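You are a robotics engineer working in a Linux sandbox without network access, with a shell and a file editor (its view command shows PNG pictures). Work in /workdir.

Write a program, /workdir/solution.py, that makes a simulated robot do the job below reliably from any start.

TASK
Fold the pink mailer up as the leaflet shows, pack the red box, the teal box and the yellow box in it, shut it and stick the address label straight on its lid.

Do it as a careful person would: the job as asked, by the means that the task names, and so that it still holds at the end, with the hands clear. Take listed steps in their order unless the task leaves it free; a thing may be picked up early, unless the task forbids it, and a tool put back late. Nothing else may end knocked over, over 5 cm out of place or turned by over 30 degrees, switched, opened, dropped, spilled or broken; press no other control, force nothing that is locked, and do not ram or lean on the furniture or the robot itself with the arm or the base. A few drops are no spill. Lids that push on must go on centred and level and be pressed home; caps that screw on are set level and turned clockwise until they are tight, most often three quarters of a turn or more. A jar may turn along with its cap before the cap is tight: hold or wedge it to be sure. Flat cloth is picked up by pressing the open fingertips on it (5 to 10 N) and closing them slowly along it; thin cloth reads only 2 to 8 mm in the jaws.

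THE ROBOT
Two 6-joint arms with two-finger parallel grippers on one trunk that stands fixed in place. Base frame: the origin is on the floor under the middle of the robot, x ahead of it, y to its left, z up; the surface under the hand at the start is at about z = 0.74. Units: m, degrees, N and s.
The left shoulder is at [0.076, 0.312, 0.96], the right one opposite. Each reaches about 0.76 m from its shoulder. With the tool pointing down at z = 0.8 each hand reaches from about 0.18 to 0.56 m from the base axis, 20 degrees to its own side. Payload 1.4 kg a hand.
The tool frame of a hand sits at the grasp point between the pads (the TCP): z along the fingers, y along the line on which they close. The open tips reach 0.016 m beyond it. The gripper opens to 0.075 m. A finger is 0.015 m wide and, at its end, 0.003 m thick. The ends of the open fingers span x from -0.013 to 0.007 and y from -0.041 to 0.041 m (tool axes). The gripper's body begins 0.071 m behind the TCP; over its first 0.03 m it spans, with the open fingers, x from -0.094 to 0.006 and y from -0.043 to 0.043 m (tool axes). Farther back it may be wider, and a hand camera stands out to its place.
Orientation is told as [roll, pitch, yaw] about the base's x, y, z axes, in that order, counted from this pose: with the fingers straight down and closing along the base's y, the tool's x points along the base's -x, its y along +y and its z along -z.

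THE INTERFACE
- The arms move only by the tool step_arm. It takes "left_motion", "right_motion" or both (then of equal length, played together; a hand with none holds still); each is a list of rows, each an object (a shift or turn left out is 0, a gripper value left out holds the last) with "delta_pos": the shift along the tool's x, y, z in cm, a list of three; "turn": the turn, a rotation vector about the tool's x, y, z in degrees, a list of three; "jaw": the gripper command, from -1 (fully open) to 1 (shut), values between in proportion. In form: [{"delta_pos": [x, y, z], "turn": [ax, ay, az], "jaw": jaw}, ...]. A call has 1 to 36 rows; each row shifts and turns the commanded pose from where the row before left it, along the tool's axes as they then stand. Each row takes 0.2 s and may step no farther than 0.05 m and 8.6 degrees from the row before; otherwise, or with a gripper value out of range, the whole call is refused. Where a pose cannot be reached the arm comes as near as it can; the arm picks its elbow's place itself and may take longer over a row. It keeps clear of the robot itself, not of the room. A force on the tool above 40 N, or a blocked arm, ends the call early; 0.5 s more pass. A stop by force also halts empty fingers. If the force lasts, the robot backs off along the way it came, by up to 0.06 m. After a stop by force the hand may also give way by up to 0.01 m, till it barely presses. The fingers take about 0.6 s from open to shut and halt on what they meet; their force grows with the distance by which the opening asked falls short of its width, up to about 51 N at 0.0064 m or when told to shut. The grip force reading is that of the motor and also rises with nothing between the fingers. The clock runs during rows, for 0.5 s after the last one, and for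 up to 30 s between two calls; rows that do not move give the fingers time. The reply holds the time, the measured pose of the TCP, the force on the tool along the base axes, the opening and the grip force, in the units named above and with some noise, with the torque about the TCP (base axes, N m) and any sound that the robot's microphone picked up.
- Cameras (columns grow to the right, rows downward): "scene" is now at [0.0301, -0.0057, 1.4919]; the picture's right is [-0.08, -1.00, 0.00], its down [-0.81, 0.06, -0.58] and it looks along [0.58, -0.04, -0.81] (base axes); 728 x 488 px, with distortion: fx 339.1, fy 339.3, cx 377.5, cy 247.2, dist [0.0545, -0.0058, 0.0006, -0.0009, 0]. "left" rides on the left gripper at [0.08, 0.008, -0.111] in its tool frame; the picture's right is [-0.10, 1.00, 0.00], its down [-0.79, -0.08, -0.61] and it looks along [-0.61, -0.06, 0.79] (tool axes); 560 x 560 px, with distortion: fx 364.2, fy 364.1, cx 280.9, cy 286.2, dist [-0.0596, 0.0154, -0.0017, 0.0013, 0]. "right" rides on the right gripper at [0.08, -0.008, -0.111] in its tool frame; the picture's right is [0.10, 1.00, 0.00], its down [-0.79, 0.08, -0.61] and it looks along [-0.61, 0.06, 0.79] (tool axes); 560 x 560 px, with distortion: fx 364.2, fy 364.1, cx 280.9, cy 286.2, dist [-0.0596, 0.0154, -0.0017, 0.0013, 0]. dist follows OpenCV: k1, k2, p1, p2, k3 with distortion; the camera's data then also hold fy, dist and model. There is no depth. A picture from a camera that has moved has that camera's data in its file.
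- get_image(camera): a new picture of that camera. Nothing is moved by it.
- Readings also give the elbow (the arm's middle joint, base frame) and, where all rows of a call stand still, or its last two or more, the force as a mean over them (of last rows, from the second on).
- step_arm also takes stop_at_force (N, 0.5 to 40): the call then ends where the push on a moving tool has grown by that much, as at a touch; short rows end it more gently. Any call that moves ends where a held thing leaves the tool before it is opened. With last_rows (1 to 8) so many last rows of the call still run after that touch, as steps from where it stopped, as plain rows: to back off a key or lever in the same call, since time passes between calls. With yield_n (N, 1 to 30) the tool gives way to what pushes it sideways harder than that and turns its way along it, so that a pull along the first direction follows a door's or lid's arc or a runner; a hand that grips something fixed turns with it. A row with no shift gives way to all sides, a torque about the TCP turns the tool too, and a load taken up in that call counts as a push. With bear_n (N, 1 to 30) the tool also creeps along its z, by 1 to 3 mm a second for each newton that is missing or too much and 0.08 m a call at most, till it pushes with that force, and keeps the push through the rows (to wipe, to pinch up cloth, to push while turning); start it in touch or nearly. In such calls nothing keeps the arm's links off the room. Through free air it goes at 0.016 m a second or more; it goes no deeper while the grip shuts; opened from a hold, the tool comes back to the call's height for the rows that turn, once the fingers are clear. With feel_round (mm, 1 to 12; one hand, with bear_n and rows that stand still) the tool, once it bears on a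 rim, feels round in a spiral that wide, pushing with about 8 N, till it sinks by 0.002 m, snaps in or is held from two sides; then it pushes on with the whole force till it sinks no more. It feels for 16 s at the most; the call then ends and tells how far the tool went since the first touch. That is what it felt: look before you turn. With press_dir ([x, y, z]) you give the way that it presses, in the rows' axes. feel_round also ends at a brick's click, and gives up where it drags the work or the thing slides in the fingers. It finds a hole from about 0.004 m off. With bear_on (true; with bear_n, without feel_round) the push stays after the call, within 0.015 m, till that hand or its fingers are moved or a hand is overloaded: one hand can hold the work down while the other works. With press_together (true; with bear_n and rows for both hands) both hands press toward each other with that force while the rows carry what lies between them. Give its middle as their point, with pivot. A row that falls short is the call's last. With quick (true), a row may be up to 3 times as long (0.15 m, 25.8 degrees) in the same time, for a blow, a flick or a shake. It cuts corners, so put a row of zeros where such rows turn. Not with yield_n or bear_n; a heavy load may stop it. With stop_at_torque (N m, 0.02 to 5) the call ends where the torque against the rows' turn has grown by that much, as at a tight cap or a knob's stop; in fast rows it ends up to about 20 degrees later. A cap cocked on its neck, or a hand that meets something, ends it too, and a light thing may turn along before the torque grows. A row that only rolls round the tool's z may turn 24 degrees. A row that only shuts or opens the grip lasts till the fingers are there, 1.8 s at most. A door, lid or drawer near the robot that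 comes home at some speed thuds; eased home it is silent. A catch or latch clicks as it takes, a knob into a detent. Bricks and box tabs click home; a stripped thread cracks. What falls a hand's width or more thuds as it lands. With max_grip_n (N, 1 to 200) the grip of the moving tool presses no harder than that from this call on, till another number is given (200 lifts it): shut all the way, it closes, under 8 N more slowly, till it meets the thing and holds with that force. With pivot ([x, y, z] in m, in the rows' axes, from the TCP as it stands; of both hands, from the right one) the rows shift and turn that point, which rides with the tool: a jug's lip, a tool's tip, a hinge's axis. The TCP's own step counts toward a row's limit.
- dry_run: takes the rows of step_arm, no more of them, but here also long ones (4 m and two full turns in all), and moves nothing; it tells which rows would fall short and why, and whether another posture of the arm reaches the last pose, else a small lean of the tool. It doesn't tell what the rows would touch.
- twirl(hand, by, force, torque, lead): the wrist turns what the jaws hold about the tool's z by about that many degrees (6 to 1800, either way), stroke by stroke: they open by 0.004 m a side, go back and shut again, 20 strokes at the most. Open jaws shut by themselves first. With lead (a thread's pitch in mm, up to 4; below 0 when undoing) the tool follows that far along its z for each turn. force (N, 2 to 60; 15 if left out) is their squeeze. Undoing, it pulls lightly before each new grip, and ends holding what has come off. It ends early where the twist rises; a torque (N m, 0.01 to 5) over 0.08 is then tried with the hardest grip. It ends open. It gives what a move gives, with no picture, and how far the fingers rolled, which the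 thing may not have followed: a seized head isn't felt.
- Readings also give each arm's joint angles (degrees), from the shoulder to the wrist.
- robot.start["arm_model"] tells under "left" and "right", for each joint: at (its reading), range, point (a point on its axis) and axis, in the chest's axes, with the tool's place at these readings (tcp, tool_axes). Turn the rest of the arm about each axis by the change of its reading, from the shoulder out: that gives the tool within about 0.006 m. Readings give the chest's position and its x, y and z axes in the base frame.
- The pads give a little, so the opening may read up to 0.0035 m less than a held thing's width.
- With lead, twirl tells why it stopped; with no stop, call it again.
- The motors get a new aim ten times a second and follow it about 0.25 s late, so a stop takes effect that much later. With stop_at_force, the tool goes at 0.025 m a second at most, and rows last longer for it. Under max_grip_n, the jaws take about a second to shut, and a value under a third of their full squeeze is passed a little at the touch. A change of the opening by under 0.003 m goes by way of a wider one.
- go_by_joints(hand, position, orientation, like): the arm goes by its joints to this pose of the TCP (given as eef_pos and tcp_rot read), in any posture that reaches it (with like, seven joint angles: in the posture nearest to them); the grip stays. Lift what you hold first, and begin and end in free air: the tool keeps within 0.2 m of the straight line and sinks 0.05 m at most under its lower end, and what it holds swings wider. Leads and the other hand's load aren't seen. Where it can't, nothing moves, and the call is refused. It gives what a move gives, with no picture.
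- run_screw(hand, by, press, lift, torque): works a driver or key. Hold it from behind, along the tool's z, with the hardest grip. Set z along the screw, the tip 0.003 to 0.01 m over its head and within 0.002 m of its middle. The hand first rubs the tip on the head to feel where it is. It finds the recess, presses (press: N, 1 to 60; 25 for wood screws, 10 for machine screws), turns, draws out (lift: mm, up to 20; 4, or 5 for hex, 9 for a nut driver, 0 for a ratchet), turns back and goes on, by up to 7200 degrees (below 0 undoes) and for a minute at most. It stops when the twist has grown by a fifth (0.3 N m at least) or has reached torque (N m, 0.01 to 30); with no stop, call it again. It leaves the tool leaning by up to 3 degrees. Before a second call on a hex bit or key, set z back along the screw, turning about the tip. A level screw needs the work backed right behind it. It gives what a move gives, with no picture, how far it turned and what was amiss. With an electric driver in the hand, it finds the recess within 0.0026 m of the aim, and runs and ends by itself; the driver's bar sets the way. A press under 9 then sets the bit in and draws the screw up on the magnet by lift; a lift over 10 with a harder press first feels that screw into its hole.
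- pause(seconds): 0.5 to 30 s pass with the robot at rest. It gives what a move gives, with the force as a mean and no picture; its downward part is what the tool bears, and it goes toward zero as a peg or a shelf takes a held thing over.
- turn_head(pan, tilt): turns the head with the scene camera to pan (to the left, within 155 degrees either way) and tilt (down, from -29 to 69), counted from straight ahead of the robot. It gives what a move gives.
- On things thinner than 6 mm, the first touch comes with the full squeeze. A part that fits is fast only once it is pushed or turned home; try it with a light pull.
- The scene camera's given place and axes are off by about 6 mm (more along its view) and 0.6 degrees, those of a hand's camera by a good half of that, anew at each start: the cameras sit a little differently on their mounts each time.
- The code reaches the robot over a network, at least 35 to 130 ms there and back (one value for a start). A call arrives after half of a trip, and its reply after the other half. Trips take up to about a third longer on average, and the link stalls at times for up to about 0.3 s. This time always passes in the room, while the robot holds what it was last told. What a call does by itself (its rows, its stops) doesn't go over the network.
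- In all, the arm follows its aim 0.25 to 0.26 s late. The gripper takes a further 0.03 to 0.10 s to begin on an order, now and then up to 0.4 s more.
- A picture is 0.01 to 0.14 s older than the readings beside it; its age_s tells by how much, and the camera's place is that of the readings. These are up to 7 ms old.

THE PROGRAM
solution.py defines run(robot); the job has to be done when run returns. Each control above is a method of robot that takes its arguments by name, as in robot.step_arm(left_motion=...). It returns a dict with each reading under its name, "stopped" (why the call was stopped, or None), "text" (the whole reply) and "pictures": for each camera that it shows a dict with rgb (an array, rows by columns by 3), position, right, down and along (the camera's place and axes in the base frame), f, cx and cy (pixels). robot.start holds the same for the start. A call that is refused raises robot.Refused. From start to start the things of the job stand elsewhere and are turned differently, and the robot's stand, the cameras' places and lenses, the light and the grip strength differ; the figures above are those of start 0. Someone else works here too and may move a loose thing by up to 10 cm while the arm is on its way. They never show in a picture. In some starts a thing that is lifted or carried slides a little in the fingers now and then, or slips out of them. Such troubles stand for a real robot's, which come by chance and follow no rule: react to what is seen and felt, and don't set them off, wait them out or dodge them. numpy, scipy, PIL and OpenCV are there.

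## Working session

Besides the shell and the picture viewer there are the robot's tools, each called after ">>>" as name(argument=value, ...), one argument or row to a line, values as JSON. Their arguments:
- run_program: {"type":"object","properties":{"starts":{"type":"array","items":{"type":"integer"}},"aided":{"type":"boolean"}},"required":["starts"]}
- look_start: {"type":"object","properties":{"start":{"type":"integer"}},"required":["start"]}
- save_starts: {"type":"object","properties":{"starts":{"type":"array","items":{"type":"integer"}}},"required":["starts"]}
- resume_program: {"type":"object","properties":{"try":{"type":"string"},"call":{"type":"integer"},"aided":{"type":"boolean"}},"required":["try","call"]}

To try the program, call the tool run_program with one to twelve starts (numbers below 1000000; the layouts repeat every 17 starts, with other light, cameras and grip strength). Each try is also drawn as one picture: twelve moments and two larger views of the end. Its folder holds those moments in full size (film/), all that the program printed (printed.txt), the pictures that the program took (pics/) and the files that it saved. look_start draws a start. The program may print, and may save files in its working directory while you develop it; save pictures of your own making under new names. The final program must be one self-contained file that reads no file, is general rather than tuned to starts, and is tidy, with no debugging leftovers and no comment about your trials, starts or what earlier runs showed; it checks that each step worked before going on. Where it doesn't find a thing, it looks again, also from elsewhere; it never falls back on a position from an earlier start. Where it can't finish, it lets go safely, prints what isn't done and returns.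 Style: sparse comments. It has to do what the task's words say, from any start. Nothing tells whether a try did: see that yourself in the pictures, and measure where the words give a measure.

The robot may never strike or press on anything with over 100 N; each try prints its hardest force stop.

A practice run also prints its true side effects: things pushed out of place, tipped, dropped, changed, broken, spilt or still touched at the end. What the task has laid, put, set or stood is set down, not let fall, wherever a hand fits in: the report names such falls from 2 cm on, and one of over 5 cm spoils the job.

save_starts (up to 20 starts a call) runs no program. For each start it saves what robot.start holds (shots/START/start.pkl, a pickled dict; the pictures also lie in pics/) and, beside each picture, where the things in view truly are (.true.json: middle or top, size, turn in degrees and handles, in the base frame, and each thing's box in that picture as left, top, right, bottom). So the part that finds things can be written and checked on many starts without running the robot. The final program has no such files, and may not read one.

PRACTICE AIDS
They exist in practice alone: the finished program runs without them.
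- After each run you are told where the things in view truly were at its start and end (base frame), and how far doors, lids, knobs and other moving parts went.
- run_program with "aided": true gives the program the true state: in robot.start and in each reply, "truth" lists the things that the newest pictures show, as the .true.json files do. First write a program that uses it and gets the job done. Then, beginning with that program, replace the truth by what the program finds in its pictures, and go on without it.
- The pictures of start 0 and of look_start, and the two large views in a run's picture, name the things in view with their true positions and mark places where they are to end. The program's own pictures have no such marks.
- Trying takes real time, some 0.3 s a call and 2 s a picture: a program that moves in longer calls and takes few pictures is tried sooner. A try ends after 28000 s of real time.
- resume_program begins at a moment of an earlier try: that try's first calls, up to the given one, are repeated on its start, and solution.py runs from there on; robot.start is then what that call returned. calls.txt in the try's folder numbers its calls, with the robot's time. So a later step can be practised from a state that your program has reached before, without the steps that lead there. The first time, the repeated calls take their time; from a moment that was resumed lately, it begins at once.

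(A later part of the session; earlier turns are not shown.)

>>> run_program(
  starts=[14,15,9],
  aided=true,
)

```text
start 14: the program ran to its end; ended at 139 s after 121 calls; force stops 1, the hardest at 40 N; side effects: none; picture: runs/034_start14/film.png
truly, at the start (base frame, m): pink mailer middle [0.376, -0.178, 0.741], turned -88.0 degrees; red box middle [0.366, 0.179, 0.759], turned -167.0 degrees; pink mailer inside top [0.38, -0.178, 0.742], turned -88.0 degrees; teal box middle [0.347, 0.261, 0.76], turned -167.0 degrees; yellow box middle [0.327, 0.344, 0.759], turned -167.0 degrees; address label middle [0.404, -0.51, 0.815], turned -96.0 degrees; pink mailer left inner wall middle [0.368, 0.01, 0.741], turned to 0.0 degrees (shut 90.0, open 0.0); pink mailer front wall middle [0.289, -0.182, 0.741], turned to 0.0 degrees (shut 90.0, open 0.0); pink mailer left wall top middle [0.369, -0.023, 0.741], turned to 0.0 degrees (shut 90.0, open 0.0); pink mailer left front ear middle [0.286, -0.069, 0.741], turned to -0.0 degrees (shut 90.0, open 0.0); pink mailer left outer wall middle [0.37, -0.056, 0.741], turned to -0.0 degrees (shut 90.0, open 0.0); purple gift board middle [0.347, 0.261, 0.745], turned -167.0 degrees; pink mailer right front ear middle [0.295, -0.295, 0.741], turned to -0.0 degrees (shut 90.0, open 0.0); pink mailer right outer wall middle [0.381, -0.3, 0.741], turned to -0.0 degrees (shut 90.0, open 0.0); pink mailer left back ear middle [0.456, -0.061, 0.741], turned to 0.0 degrees (shut 90.0, open 0.0); pink mailer back wall middle [0.463, -0.174, 0.741], turned to -0.0 degrees (shut 90.0, open 0.0)
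truly, at the end (base frame, m): pink mailer middle [0.39, -0.226, 0.741], turned -86.0 degrees; red box middle [0.366, 0.179, 0.759], turned -167.0 degrees; pink mailer inside top [0.394, -0.226, 0.742], turned -86.0 degrees; teal box middle [0.347, 0.261, 0.76], turned -167.0 degrees; yellow box middle [0.327, 0.344, 0.759], turned -167.0 degrees; address label middle [0.404, -0.51, 0.815], turned -96.0 degrees; purple gift board middle [0.347, 0.261, 0.745], turned -167.0 degrees; pink mailer right front ear middle [0.312, -0.345, 0.741], turned to 0.0 degrees (shut 90.0, open 0.0); pink mailer right outer wall middle [0.398, -0.348, 0.741], turned to -0.0 degrees (shut 90.0, open 0.0); pink mailer right wall top middle [0.4, -0.381, 0.741], turned to 0.0 degrees (shut 90.0, open 0.0); pink mailer right inner wall middle [0.402, -0.414, 0.741], turned to 0.0 degrees (shut 90.0, open 0.0); pink mailer front wall middle [0.303, -0.232, 0.741], turned to 0.3 degrees (shut 90.0, open 0.0); label feeder middle [0.447, -0.515, 0.777], turned -96.0 degrees; pink mailer right back ear middle [0.483, -0.333, 0.741], turned to 0.1 degrees (shut 90.0, open 0.0); pink mailer back wall middle [0.477, -0.22, 0.741], turned to 0.0 degrees (shut 90.0, open 0.0); pink mailer left front ear middle [0.297, -0.119, 0.741], turned to 0.0 degrees (shut 90.0, open 0.0)
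truly, parts that move: pink mailer left inner wall turns from 90 (shut) to 0 (open) degrees: 0 at the start, -0.1 to 5.8 on the way, 0 at the end; pink mailer front wall turns from 90 (shut) to 0 (open) degrees: 0 at the start, 0 to 0.3 on the way, 0.3 at the end; pink mailer left wall top turns from 90 (shut) to 0 (open) degrees: 0 at the start, -0.3 to 6 on the way, -0 at the end; pink mailer left front ear turns from 90 (shut) to 0 (open) degrees: -0 at the start, -0 to -0 on the way, 0 at the end; pink mailer left outer wall turns from 90 (shut) to 0 (open) degrees: -0 at the start, -0 to 5.3 on the way, 0 at the end; pink mailer right front ear turns from 90 (shut) to 0 (open) degrees: -0 at the start, -0 to -0 on the way, 0 at the end; pink mailer right outer wall turns from 90 (shut) to 0 (open) degrees: -0 at the start, -0 to 0.1 on the way, -0 at the end; pink mailer left back ear turns from 90 (shut) to 0 (open) degrees: 0 at the start, 0 to 0.1 on the way, 0.1 at the end
 margin left -1 None
   >> None ['left hand out of reach, approached as far as the arm can: row 2 (row 2: joint 6 at its end (1 is at the shoulder); short by 0.01 m and 0.0 degrees)']
!! margin left -1 None
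   >> None ['left hand out of reach, approached as far as the arm can: row 2 (row 2: joint 6 at its end (1 is at the shoulder); short by 0.007 m and 0.0 degrees)']
!! margin left -16 None
   >> None ['left hand out of reach, approached as far as the arm can: row 1 (row 1: joint 6 at its end (1 is at the shoulder); short by 0.011 m and 3.0 degrees)']
!! margin left -6 None
   >> None ['left hand out of reach, approached as far as the arm can: row 1 (row 1: joint 6 at its end (1 is at the shoulder); short by 0.01 m and 1.0 degrees)']
!! margin left 0 None
left  0 -4 37 ['slip', 'slip'] 0.3
!! margin left -8 None
   >> None ['left hand out of reach, approached as far as the arm can: row 1 (row 1: joint 6 at its end (1 is at the shoulder); short by 0.012 m and 5.0 degrees)']
!! margin left 1 None
!! margin left -12 None
   >> None ['left hand out of reach, approached as far as the arm can: row 1 (row 1: joint 6 at its end (1 is at the shoulder); short by 0.004 m and 1.0 degrees)']
!! margin left -4 None
   >> None ['left hand out of reach, approached as far as the arm can: row 1 (row 1: joint 6 at its end (1 is at the shoulder); short by 0.011 m and 1.0 degrees)']
!! margin left -9 None
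   >> None ['left hand out of reach, approached as far as the arm can: row 1 (row 1: joint 6 at its end (1 is at the shoulder); short by 0.009 m and 3.0 degrees)']
!! margin left 0 None
!! margin left -1 None
   >> None ['left hand out of reach, approached as far as the arm can: row 1 (row 1: joint 6 at its end (1 is at the shoulder); short by 0.007 m and 0.0 degrees)']
!! margin left -15 None
   >> None ['left hand out of reach, approached as far as the arm can: row 1 (row 1: joint 6 at its end (1 is at the shoulder); short by 0.011 m and 3.0 degrees)']
!! margin left -8 None
   >> None ['left hand out of reach, approached as far as the arm can: row 1 (row 1: joint 6 at its end (1 is at the shoulder); short by 0.01 m and 1.0 degrees)']
!! margin left -1 None
   >> None ['left hand out of reach, approached as far as the arm can: row 1 (row 1: joint 6 at its end (1 is at the shoulder); short by 0.01 m and 1.0 degrees)']
left  0 1 37 ['slip', 'slip'] 0.3
!! margin left 0 None
hold  l c[ 0 32 -47] m[3.3 5.5 12.4] e[-6 -1 -1] F[-1.4 5.7 11.8] | M[ 5 -12 1] -86/0 
no room right

start 15: the program crashed; ended at 8 s after 6 calls; force stops 0; side effects: gift mailer is still touched; picture: runs/034_start15/film.png
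truly, at the start (base frame, m): pink mailer middle [0.394, -0.113, 0.741], turned -92.0 degrees; red box middle [0.677, 0.189, 0.759], turned -104.0 degrees; pink mailer inside top [0.398, -0.113, 0.742], turned -92.0 degrees; teal box middle [0.595, 0.209, 0.76], turned -104.0 degrees; yellow box middle [0.512, 0.229, 0.759], turned -104.0 degrees; pink mailer right outer wall middle [0.39, -0.235, 0.741], turned to -0.0 degrees (shut 90.0, open 0.0); pink mailer right front ear middle [0.305, -0.223, 0.741], turned to -0.0 degrees (shut 90.0, open 0.0); pink mailer front wall middle [0.308, -0.11, 0.741], turned to 0.0 degrees (shut 90.0, open 0.0); pink mailer right wall top middle [0.388, -0.268, 0.741], turned to 0.0 degrees (shut 90.0, open 0.0); pink mailer left inner wall middle [0.402, 0.075, 0.741], turned to 0.0 degrees (shut 90.0, open 0.0); pink mailer left wall top middle [0.401, 0.042, 0.741], turned to 0.0 degrees (shut 90.0, open 0.0); pink mailer left front ear middle [0.314, 0.003, 0.741], turned to -0.0 degrees (shut 90.0, open 0.0); pink mailer right back ear middle [0.475, -0.23, 0.741], turned to 0.0 degrees (shut 90.0, open 0.0); pink mailer right inner wall middle [0.387, -0.301, 0.741], turned to 0.0 degrees (shut 90.0, open 0.0); pink mailer back wall middle [0.481, -0.117, 0.741], turned to -0.0 degrees (shut 90.0, open 0.0); pink mailer left outer wall middle [0.399, 0.009, 0.741], turned to -0.0 degrees (shut 90.0, open 0.0)
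truly, at the end (base frame, m): pink mailer middle [0.394, -0.113, 0.741], turned -92.0 degrees; red box middle [0.677, 0.189, 0.759], turned -104.0 degrees; pink mailer inside top [0.398, -0.113, 0.742], turned -92.0 degrees; teal box middle [0.595, 0.209, 0.76], turned -104.0 degrees; yellow box middle [0.512, 0.229, 0.759], turned -104.0 degrees; address label middle [0.43, -0.518, 0.815], turned -83.0 degrees; pink mailer right outer wall middle [0.39, -0.235, 0.741], turned to 0.0 degrees (shut 90.0, open 0.0); pink mailer front wall middle [0.308, -0.11, 0.741], turned to 0.0 degrees (shut 90.0, open 0.0); pink mailer back wall middle [0.481, -0.117, 0.741], turned to 0.0 degrees (shut 90.0, open 0.0); pink mailer right front ear middle [0.305, -0.223, 0.741], turned to 0.0 degrees (shut 90.0, open 0.0); pink mailer right back ear middle [0.475, -0.23, 0.741], turned to 0.0 degrees (shut 90.0, open 0.0); pink mailer right wall top middle [0.388, -0.268, 0.741], turned to -0.0 degrees (shut 90.0, open 0.0); pink mailer right inner wall middle [0.387, -0.301, 0.741], turned to -0.0 degrees (shut 90.0, open 0.0); pink mailer left outer wall middle [0.399, 0.009, 0.741], turned to 0.0 degrees (shut 90.0, open 0.0); pink mailer left front ear middle [0.314, 0.003, 0.741], turned to 0.0 degrees (shut 90.0, open 0.0); pink mailer left back ear middle [0.484, -0.003, 0.741], turned to 0.0 degrees (shut 90.0, open 0.0)
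truly, parts that move: pink mailer right outer wall turns from 90 (shut) to 0 (open) degrees: -0 at the start, -0 to -0 on the way, 0 at the end; pink mailer right front ear turns from 90 (shut) to 0 (open) degrees: -0 at the start, -0 to -0 on the way, 0 at the end; pink mailer front wall turns from 90 (shut) to 0 (open) degrees: 0 at the start, 0 to 0 on the way, 0 at the end; pink mailer right wall top turns from 90 (shut) to 0 (open) degrees: 0 at the start, 0 to 0 on the way, -0 at the end; pink mailer left inner wall turns from 90 (shut) to 0 (open) degrees: 0 at the start, 0 to 0 on the way, 0 at the end; pink mailer left wall top turns from 90 (shut) to 0 (open) degrees: 0 at the start, 0 to 0 on the way, 0 at the end; pink mailer left front ear turns from 90 (shut) to 0 (open) degrees: -0 at the start, -0 to -0 on the way, 0 at the end; pink mailer right back ear turns from 90 (shut) to 0 (open) degrees: 0 at the start, 0 to 0 on the way, 0 at the end
hold  r c[-4 -14 -29] m[ 1.9 -19.2 0.1] e[0 -1 0] F[-1.4 -4.4 14.4] | M[0 0 1] -92/0 
Traceback (most recent call last):
  File "solution.py", line 265, in run
    m=Work(g,h,0,s*90.7,s*90,s); b=g.truth['purple gift board' if s>0 else 'address label']
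                                   ~~~~~~~^^^^^^^^^^^^^^^^^^^^^^^^^^^^^^^^^^^^^^^^^^^^^^^^^
KeyError: 'purple gift board'

start 9: the program ran to its end; ended at 150 s after 121 calls; force stops 0; side effects: none; picture: runs/034_start9/film.png
truly, at the start (base frame, m): pink mailer middle [0.345, -0.153, 0.741], turned -106.0 degrees; red box middle [0.289, 0.187, 0.759], turned 160.0 degrees; pink mailer inside top [0.349, -0.154, 0.742], turned -106.0 degrees; teal box middle [0.318, 0.267, 0.76], turned 160.0 degrees; yellow box middle [0.347, 0.347, 0.759], turned 160.0 degrees; address label middle [0.392, -0.471, 0.815], turned -122.0 degrees; pink mailer back wall middle [0.429, -0.178, 0.741], turned to -0.0 degrees (shut 90.0, open 0.0); purple gift board middle [0.318, 0.267, 0.745], turned 160.0 degrees; pink mailer right outer wall middle [0.311, -0.27, 0.741], turned to -0.0 degrees (shut 90.0, open 0.0); pink mailer front wall middle [0.262, -0.129, 0.741], turned to 0.0 degrees (shut 90.0, open 0.0); pink mailer right back ear middle [0.395, -0.286, 0.741], turned to 0.0 degrees (shut 90.0, open 0.0); pink mailer right wall top middle [0.302, -0.302, 0.741], turned to 0.0 degrees (shut 90.0, open 0.0); pink mailer right front ear middle [0.231, -0.238, 0.741], turned to -0.0 degrees (shut 90.0, open 0.0); pink mailer left outer wall middle [0.38, -0.036, 0.741], turned to -0.0 degrees (shut 90.0, open 0.0); pink mailer left inner wall middle [0.398, 0.027, 0.741], turned to 0.0 degrees (shut 90.0, open 0.0); pink mailer left back ear middle [0.459, -0.069, 0.741], turned to 0.0 degrees (shut 90.0, open 0.0)
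truly, at the end (base frame, m): pink mailer middle [0.346, -0.153, 0.741], turned -106.0 degrees; red box middle [0.289, 0.187, 0.759], turned 160.0 degrees; pink mailer inside top [0.35, -0.154, 0.742], turned -106.0 degrees; teal box middle [0.318, 0.267, 0.76], turned 160.0 degrees; yellow box middle [0.347, 0.347, 0.759], turned 160.0 degrees; address label middle [0.392, -0.471, 0.815], turned -122.0 degrees; pink mailer right inner wall middle [0.293, -0.333, 0.741], turned to 0.0 degrees (shut 90.0, open 0.0); pink mailer right wall top middle [0.303, -0.302, 0.741], turned to 0.0 degrees (shut 90.0, open 0.0); purple gift board middle [0.318, 0.267, 0.745], turned 160.0 degrees; pink mailer right outer wall middle [0.312, -0.27, 0.741], turned to 0.0 degrees (shut 90.0, open 0.0); pink mailer right back ear middle [0.396, -0.285, 0.741], turned to 0.0 degrees (shut 90.0, open 0.0); pink mailer right front ear middle [0.233, -0.237, 0.741], turned to 0.0 degrees (shut 90.0, open 0.0); label feeder middle [0.429, -0.494, 0.777], turned -122.0 degrees; pink mailer right lid wing middle [0.484, -0.303, 0.741], turned to 0.0 degrees (shut 90.0, open 0.0); pink mailer back wall middle [0.43, -0.177, 0.741], turned to 0.0 degrees (shut 90.0, open 0.0); pink mailer front wall middle [0.263, -0.128, 0.741], turned to 0.1 degrees (shut 90.0, open 0.0)
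truly, parts that move: pink mailer back wall turns from 90 (shut) to 0 (open) degrees: -0 at the start, -0 to -0 on the way, 0 at the end; pink mailer right outer wall turns from 90 (shut) to 0 (open) degrees: -0 at the start, -0 to -0 on the way, 0 at the end; pink mailer front wall turns from 90 (shut) to 0 (open) degrees: 0 at the start, 0 to 0.1 on the way, 0.1 at the end; pink mailer right back ear turns from 90 (shut) to 0 (open) degrees: 0 at the start, 0 to 0 on the way, 0 at the end; pink mailer right wall top turns from 90 (shut) to 0 (open) degrees: 0 at the start, 0 to 0 on the way, 0 at the end; pink mailer right front ear turns from 90 (shut) to 0 (open) degrees: -0 at the start, -0 to -0 on the way, 0 at the end; pink mailer left outer wall turns from 90 (shut) to 0 (open) degrees: -0 at the start, -0.1 to 11.7 on the way, 0.1 at the end; pink mailer left inner wall turns from 90 (shut) to 0 (open) degrees: 0 at the start, -0.2 to 63.4 on the way, 31.3 at the end
hold  r c[-2 -17 -26] m[ 0.2 -19.3 -0.4] e[0 0 0] F[-0.5 -6.9 23. ] | M[0 0 1] -106/0 
left  -90 -5 37 ['slip', 'miss'] -0.1
left  -90 0 37 ['slip', 'miss'] 0.1
left  -90 4 37 ['OK z28 0/12/13', 'OK z32 -0/16/17'] 4.2
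left  -90 8 37 ['OK z24 -0/12/14', 'OK z31 -0/16/20'] 7.8
left  -90 -2 52 ['OK z29 -0/14/20', 'OK z41 -0/16/32'] 16.0
left  -90 4 52 ['OK z35 -0/14/39', 'OK z36 -0/12/47'] 25.2
left  -90 9 52 ['OK z31 -0/14/60', 'OK z30 1/14/63'] 33.6
left  0 -4 37 ['OK z26 10/12/54', 'OK z29 12/11/56'] 35.0
left  0 1 37 ['miss', 'miss'] 35.3
hold  l c[-4 17 -33] m[3.8 18.8 4.8] e[-1 -1 0] F[-2. 3.2 10.2] | M[1 -2 1] -106/0 LIW31 LWT4
no room right
```

```bash
cd /workdir; grep -v -e margin -e '>>' runs/034_start14/printed.txt | cut -c1-200; ls -l --time-style=full-iso runs/034_start*/printed.txt runs/034_start*/film.png | cut -c30-
```

```text
hold  r c[-3 -14 -28] m[-0.2 -20.7 1.2] e[-1 0 0] F[-2.6 -5.6 19. ] | M[0 0 1] -88/0 
left  -90 -5 37 ['OK z26 5/6/6', 'miss'] 0.3
left  -90 0 37 ['OK z22 4/5/5', 'slip'] -0.2
left  -90 4 37 ['OK z23 4/6/6', 'slip'] 0.7
STOP None stopped in row 3 (right hand): the force on the tool passed its limit at 40 N (the readings are from after the stop); the commanded pose is now the measured one
left  -90 8 37 ['OK z21 4/5/5', 'slip'] 0.8
left  -90 -2 52 ['miss', 'miss'] 0.2
left  -90 4 52 ['miss', 'miss'] 0.3
left  -90 9 52 ['miss', 'miss'] 0.3
left  0 -4 37 ['slip', 'slip'] 0.3
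left  0 1 37 ['slip', 'slip'] 0.3
hold  l c[ 0 32 -47] m[3.3 5.5 12.4] e[-6 -1 -1] F[-1.4 5.7 11.8] | M[ 5 -12 1] -86/0 
no room right 
665 1970-01-01 00:00:00.000000000 +0000 runs/034_start14/film.png
819 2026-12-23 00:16:44.230002486 +0000 runs/034_start14/printed.txt
983 1970-01-01 00:00:00.000000000 +0000 runs/034_start15/film.png
591 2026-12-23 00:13:11.400894659 +0000 runs/034_start15/printed.txt
315 1970-01-01 00:00:00.000000000 +0000 runs/034_start9/film.png
655 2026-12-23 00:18:10.682056921 +0000 runs/034_start9/printed.txt
```

```bash
cd /workdir; ls; cat lib1.py; cat lib2.py; cat mk
```

```text
body.py
body029.py
body033.py
dry.py
geo.py
kin.py
lib0.py
lib1.py
lib2.py
mail.py
mk
pics
runs
sheet.py
shots
solution.py
start0
state.pkl
t.py
tmp
HANDS=('left','right')
TIP=np.array([-0.003,0,0.016])
def rot(axis,deg): return Rot.from_rotvec(np.array(axis,float)/np.linalg.norm(axis)*np.radians(deg)).as_matrix()
def aim(z,y):
    z=np.array(z,float); z/=np.linalg.norm(z); y=np.array(y,float); y=y-z*(y@z); y/=np.linalg.norm(y)
    return np.array([np.cross(y,z),y,z]).T
def tool(heading,lean_dir=0,lean=0):
    a=np.radians(lean_dir); return rot([-np.sin(a),np.cos(a),0],lean)@rot([0,0,1],heading)@R0
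def pad(side,w=0.075): return TIP+[0,side*w/2,0]
class Rig:
    def __init__(s,robot):
        s.robot=robot; s.r=robot.start; s.cmd={}; s.jaw={}; s.truth={}; s.T={h:TIP for h in HANDS}
        s.note(robot.start)
        for h in HANDS: s.cmd[h]=s.pose(h); s.jaw[h]=1-2*s.r[h+'_grip_width']/0.075
        s.O=np.zeros(3); s.M=np.eye(3); s.saved={}
        if 'STATE' in globals():
            st=pickle.loads(STATE); k=min(st,key=lambda t:abs(t-s.r['clock'])); s.cmd,s.jaw,s.T,s.O,s.M=st[k]; print('resumed',k,s.r['clock'])
    def save(s):
        s.saved[s.r['clock']]=(dict(s.cmd),dict(s.jaw),dict(s.T),s.O.copy(),s.M.copy()); pickle.dump(s.saved,open('state.pkl','wb'))
    def wait(s,t): s.r=s.robot.pause(seconds=t); s.note(s.r); s.save()
    def a(s,n): return s.truth[n]['now']
    def note(s,r):
        for t in r.get('truth',[]): s.truth[t['name'].replace('pink mailer ','')]=dict(t)
        s.fresh=[t['name'].replace('pink mailer ','') for t in r.get('truth',[])]
    def pose(s,h): return np.array(s.r[h+'_eef_pos']),rpy2R(s.r[h+'_tcp_rot'])
    def tip(s,h):
        p,R=s.pose(h); return p+R@s.T[h]
    def force(s,h): return np.array(s.r[h+'_wrist_force'])
    def pic(s,c):
        r=s.robot.get_image(camera=c); s.note(r); return r['pictures'][c]
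    def go(s,v=0.15,w=40,wait=0,tag=None,opts={},**paths):
        """paths: hand -> list of (tip position, R[, jaw])"""
        seq={}
        for h,pts in paths.items():
            if isinstance(pts,tuple): pts=[pts]
            T=s.T[h]; p0,Ra=s.cmd[h]; t0=p0+Ra@T; j0=s.jaw[h]; out=[]
            for pt in pts:
                t1=t0 if pt[0] is None else np.array(pt[0],float); Rb=Ra if pt[1] is None else pt[1]; j1=pt[2] if len(pt)>2 else j0
                rv=Rot.from_matrix(Ra.T@Rb).as_rotvec()
                n=int(max(1,np.ceil(np.linalg.norm(t1-t0)/min(0.045,v*0.2)-1e-6),np.ceil(np.degrees(np.linalg.norm(rv))/min(8.4,w*0.2)-1e-6)))
                for i in range(1,n+1):
                    R=Ra@Rot.from_rotvec(rv*i/n).as_matrix(); out.append((t0+(t1-t0)*i/n-R@T,R,j0+(j1-j0)*i/n))
                t0,Ra,j0=t1,Rb,j1
            m=min(margin(h,p,R) for p,R,_ in out)
            if m<1: print('!! margin',h,round(m),tag)
            seq[h]=out
        n=max(len(o) for o in seq.values())+wait
        for h in seq: seq[h]+=[seq[h][-1]]*(n-len(seq[h]))
        wr=lambda h,i:(lambda p,R:p-R@[0.044,0,0.166])(*(seq[h][i][:2] if h in seq else s.cmd[h]))
        d=min(np.linalg.norm(wr('left',i)-wr('right',i)) for i in range(n))
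        if d<0.135: print('!! wrists',round(d*1000),tag)
        for a in range(0,n,36):
            kw={}
            for h in seq:
                p0,Ra=s.cmd[h]; rows=[]
                for p,R,j in seq[h][a:a+36]:
                    rows.append({'delta_pos':[float(x) for x in Ra.T@(p-p0)*100],'turn':[float(x) for x in Rot.from_matrix(Ra.T@R).as_rotvec(degrees=True)],'jaw':float(np.clip(j,-1,1))})
                    p0,Ra=p,R
                kw[h+'_motion']=rows; s.cmd[h]=(p0,Ra); s.jaw[h]=j
            s.r=s.robot.step_arm(**kw,**opts); s.note(s.r)
            if 'out of reach' in s.r['text'] and not s.r['stopped']:
                s.extra(tag)
                for h in seq:
                    if h+' hand out of reach' in s.r['text']: s.cmd[h]=s.pose(h)
                break
            if s.r['stopped']:
                print('STOP',tag,s.r['stopped'])
                for h in seq: s.cmd[h]=s.pose(h)
                break
            s.extra(tag)
        s.save()
        if tag is not None: s.show(tag,list(seq))
        return s.r
    def extra(s,tag=None):
        known=('clock','left_','right_','chest','head pan','left joints allow','right joints allow','stops so far')
        x=[l for l in s.r['text'].split('\n') if not l.startswith(known)]
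        if x: print('   >>',tag,x)
    def ctip(s,h): return s.cmd[h][0]+s.cmd[h][1]@s.T[h]
    def angles(s):
        sh=lambda n:''.join(w[0] for w in n.split()).upper() if n!='lid' else 'LID'
        return ' '.join(f"{sh(n)}{s.truth[n]['now']:.0f}" for n in sorted(s.fresh) if 'now' in s.truth[n] and abs(s.truth[n]['now'])>0.5)
    def frame(s):
        m=s.truth['pink mailer']; s.O=np.array(m['centre']); s.O[2]=0.74; s.M=rot([0,0,1],m['yaw']+90)
    def W(s,u,v,z): return s.O+s.M@np.array([u,v,z])/1000
    def L(s,p): return s.M.T@(p-s.O)*1000
    def show(s,tag,hs=HANDS):
        o=f'{tag:10s}'
        for h in hs:
            e=Rot.from_matrix(s.pose(h)[1]@s.cmd[h][1].T).as_rotvec(degrees=True)@s.M
            o+=f" {h[0]} c{np.round(s.L(s.ctip(h))).astype(int)} m{np.round(s.L(s.tip(h)),1)} e{np.round(e).astype(int)} F{np.round(s.force(h)@s.M,1)}"
        m=s.truth.get('pink mailer')
        if m: o+=f" | M{np.round(s.L(np.array(m['centre']))).astype(int)} {m['yaw']:.0f}/{m['tilt']:.0f} "+s.angles()
        print(o.replace('[ ','[').replace('  ',' ').replace('  ',' '))
BASE={'left':np.array([0.06,0.3]),'right':np.array([0.06,-0.3])}
Z=np.array([0,0,1.])
HALF=[(-117.5,0),(-117.5,88.5),(-115.5,113),(-100,138.5),(-57,138.5),(-57,152.8),(-53,157.5),(-51,218.5),(51,218.5),(53,157.5),(57,152.8),(57,138.5),(100,138.5),(115.5,113),(165,136),(203,136),(222,82.7),(265,78),(283.5,60),(283.5,0)]
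OUTLINE=np.array(HALF+[(u,-v) for u,v in HALF[::-1]])/1000
def R2(a): a=np.radians(a); return np.array([[np.cos(a),-np.sin(a)],[np.sin(a),np.cos(a)]])
def wrap(a): return (a+180)%360-180
def reach_tool(h,p,heading=0):
    d=BASE[h]-p[:2]; r=np.linalg.norm(d)
    return tool(heading,np.degrees(np.arctan2(d[1],d[0])),np.interp(r,[0.44,0.52,0.59,0.65],[0,15,30,45]))
def settle(g,tol=0.002,n=2,axes=np.eye(3),**goals):
    for i in range(n):
        e={h:axes@(p-g.tip(h)) for h,p in goals.items()}
        if max(np.linalg.norm(x) for x in e.values())<tol: break
        g.go(**{h:(g.ctip(h)+e[h],None) for h in e},v=0.06)
def slide_path(p0,p1,shape,n=24):
    mid=lambda a:(lambda q:(q.max(0)+q.min(0))/2)(shape@R2(a).T)
    da=wrap(p1[2]-p0[2]); c0,c1=p0[:2]+mid(p0[2]),p1[:2]+mid(p1[2])
    return np.array([[*(c0+(c1-c0)*t-mid(p0[2]+da*t)),p0[2]+da*t] for t in np.linspace(0,1,n+1)])
def spots():
    out=[(u,v) for u in (-35,0,35) for v in (-190,-125,-60,0,60,125,190)]
    flat=[(u,v) for u in (-88,88) for v in (-60,0,60)]+[(u,v) for u in (145,200) for v in (-55,0,55)]+[(185,110),(185,-110),(255,-50),(255,0),(255,50)]
    return np.array(out+flat)/1000
def drag(g,path,S):
    P=np.array([S@R2(a).T+[x,y] for x,y,a in path])
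    r={h:np.linalg.norm(P-BASE[h],axis=2) for h in HANDS}
    ok={h:(r[h]<0.56)&(r[h]>0.22)&(P[...,0]>g.xmin) for h in HANDS}
    d=P[:,:,None]-P[:,None]
    good=np.cumprod(ok['left'][:,:,None]&ok['right'][:,None]&(d[...,1]>0.16)&(np.linalg.norm(d,axis=3)>0.2),axis=0)
    far=(good*(np.maximum(r['left']-0.44,0)[:,:,None]+np.maximum(r['right']-0.44,0)[:,None])).max(0)
    score=good.sum(0)-far*20+np.minimum(np.linalg.norm(d[0],axis=2),0.3)*5
    i,j=np.unravel_index(score.argmax(),score.shape); n=good[:,i,j].sum()
    print('drag',S[i],S[j],n,len(path),far[i,j])
    Q={'left':P[:n,i],'right':P[:n,j]}; at=lambda p,z:np.array([*p[:2],0.74+z])
    for h in HANDS: g.T[h]=TIP
    g.go(**{h:[(at(g.ctip(h),max(0.07,g.ctip(h)[2]-0.74)),None,1),(at(Q[h][0],0.07),reach_tool(h,Q[h][0])),(at(Q[h][0],0.015),None)] for h in HANDS},v=0.2)
    e={h:at(Q[h][0],0.015)-g.tip(h) for h in HANDS}
    g.go(**{h:(at(Q[h][0],-0.008)+e[h],None) for h in HANDS},v=0.06,tag='press')
    m0={h:g.tip(h) for h in HANDS}; c0={h:g.ctip(h) for h in HANDS}
    step=max(1,int(n*0.012/max(np.linalg.norm(np.diff(Q[h],axis=0),axis=1).sum() for h in HANDS)))
    ks=list(range(step,n-1,step))+[n-1]
    g.go(**{h:[(c0[h]+[*(Q[h][k]-Q[h][0]),0],reach_tool(h,Q[h][k])) for k in ks] for h in HANDS},v=0.15,tag='dragged')
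    settle(g,axes=np.diag([1,1,0]),tol=0.004,**{h:m0[h]+[*(Q[h][-1]-Q[h][0]),0] for h in HANDS}); g.show('settled')
    g.go(**{h:[(at(g.tip(h),g.ctip(h)[2]-0.74),None),(at(g.tip(h),0.02),None),(at(g.tip(h),0.07),None)] for h in HANDS},v=0.15,tag='lifted')
def mpose(g):
    m=g.truth['pink mailer']; return np.array([*m['centre'][:2],wrap(m['yaw']+90)])
def place(g,goal,shape=OUTLINE,S=None):
    for i in range(5):
        p=mpose(g); print('pose',p)
        if np.linalg.norm(p[:2]-goal[:2])<0.015 and abs(wrap(p[2]-goal[2]))<6: break
        drag(g,slide_path(p,np.array(goal),shape),spots() if S is None else S)
    g.frame()
def quiet(g): g.robot.turn_head(pan=150,tilt=0)
def touch(g,h,u,v,R,jaw=1,depth=7,via=60):
    W=g.W
    g.go(**{h:[(W(u,v,via),R,jaw),(W(u,v,25),R)]},v=0.2)
    g.go(**{h:(W(u,v,13),R)},v=0.05)
    e=g.L(g.tip(h))-[u,v,13]
    g.go(**{h:(W(u-e[0],v-e[1],-depth-e[2]),R)},v=0.06)
    return g.L(g.ctip(h)),g.L(g.tip(h))
class Work:
    """one hand working in a frame on the mailer: origin (u, v), x turned by `turn`, mirrored if s<0"""
    def __init__(m,g,h,u=0,v=0,turn=0,s=1):
        m.g=g; m.h=h; m.s=s; m.e=np.zeros(3); m.O=g.W(u,v,0); m.M=g.M@rot(Z,turn)
    def P(m,x,y,z): return m.O+m.M@[x,m.s*y,z]/1000
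    def R(m,hd,ld=0,l=0): return m.M@tool(m.s*hd,m.s*ld,l)
    def at(m): return m.M.T@(m.g.tip(m.h)-m.O)*1000*[1,m.s,1]
    def pts(m,L): return [(m.P(*p[:3])+m.e,m.R(*p[3:6]) if len(p)>3 else None,*p[6:]) for p in L]
    def go(m,*L,**k): return m.g.go(**{m.h:m.pts(L)},**k)
    def trim(m,*p):
        m.go(p,v=0.06); m.e=np.clip(m.g.ctip(m.h)-m.g.tip(m.h),-0.014,0.014)
    def land(m,x,y,o,depth,via=60,jaw=1):
        m.go((x,y,via,*o,jaw),(x,y,26),v=0.2); m.trim(x,y,13); m.go((x,y,-depth),v=0.06); return m.at()[2]
def park(g,*hs):
    g.go(**{h:[(np.array([*g.tip(h)[:2],max(0.86,g.tip(h)[2])]),None),(np.array([0.3,0.33 if h=='left' else -0.36,0.92]),tool(0))] for h in hs},v=0.2)
def reach_lean(g,h,p,lean_dir,lean):
    """the wanted lean (mailer frame), plus what the arm needs to reach p"""
    d=g.M.T@[*(BASE[h]-p[:2]),0]; r=np.linalg.norm(d); d=d[:2]/r; L=lean*R2(lean_dir)[:,0]
    L=L+d*max(0,np.interp(r,[0.36,0.44,0.52,0.59,0.65],[-15,0,15,30,45])-L@d)
    return np.degrees(np.arctan2(L[1],L[0])),np.linalg.norm(L)
def hold(g,h,u,v,hd,lean_dir,lean,force=15,via=60):
    m=Work(g,h); ld,l=reach_lean(g,h,g.W(u,v,0),lean_dir,lean)
    m.go((u,v,via,hd,ld,l,1),(u,v,26),v=0.2); m.trim(u,v,13)
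    b=np.radians(max(l-14,0)); along,across=force*np.cos(b)/0.65,force*np.sin(b)/0.17; l=np.radians(l)
    x,y=R2(ld)[:,0]*(across*np.cos(l)-along*np.sin(l))
    m.go((u,v,0),(u+x,v+y,-along*np.cos(l)-across*np.sin(l)),v=0.07); g.show('hold',[h])
def unhold(g,h,z=70):
    p=g.tip(h); g.go(**{h:[(p+[0,0,0.01],None),(np.array([*p[:2],0.74+z/1000]),None)]},v=0.15)
def lv(hd,x,y): return (hd,np.degrees(np.arctan2(y,x)),np.hypot(x,y))
def lift_edge(m,hd,y,L,top):
    """pins the edge that lies at x=L with the finger tips and raises it a little"""
    for k,(yaw,tx) in enumerate(((0,0),(-5,0),(0,3),(5,0),(0,-3),(-8,2))):
        o=lambda l:lv(hd+np.sign(-hd)*yaw,l,np.sign(-hd)*tx)
        z0=m.land(L+14,y,o(0),2,via=35)
        m.go((L-14,y,z0-2,*o(3)),(L-45,y,z0-3,*o(9)),v=0.06,tag='push')
        m.go((L-45,y,z0+40),(top[0],y,z0+top[1],*o(12)),v=0.12,tag='up')
        if m.at()[0]>top[0]+16: return z0
        y=-y
    return None
def press_to(m,x,y,z,o):
    c=z
    for i in range(5):
        m.go((x,y,c,*o),v=0.06,tag='press'); e=m.at()[2]-z
        if e<1.5: break
        c-=min(e*1.1+2,14)
def carry(g,h,goal,u=-60,v=-35):
    g.pic('scene'); g.frame(); m=Work(g,h); hd=min((90,-90),key=lambda a:abs(wrap(mpose(g)[2]/2+goal[2]/2+a-(30 if h=='right' else -30))))
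    m.go((u,v,110,hd,0,0,0),(u,v,70),v=0.2); m.trim(u,v,62); m.go((u,v,42),v=0.1)
    g.go(**{h:(None,None,1)},wait=2,tag='grip')
    p0=mpose(g); t0=g.ctip(h); R=g.cmd[h][1]; pts=[]
    for x,y,a in slide_path(p0,np.array(goal),OUTLINE[abs(OUTLINE[:,0])<0.07],12)[1:]:
        Q=rot(Z,a-p0[2]); pts.append((Q@(t0-[*p0[:2],0])+[x,y,0],Q@R))
    g.go(**{h:pts},v=0.15,tag='carried')
    g.go(**{h:[(None,None,0)]*3+[(g.ctip(h)+[0,0,0.07],None)]},tag='left it')
    g.pic('scene'); g.frame(); print(mpose(g))
#!/bin/sh
cd /workdir; cat lib0.py lib1.py lib2.py body.py > solution.py
if [ -n "$1" ]; then python3 -c "
import glob;print('STATE=',open(glob.glob('runs/$1_*/state.pkl')[0],'rb').read())" >> solution.py; fi; date +%T
```

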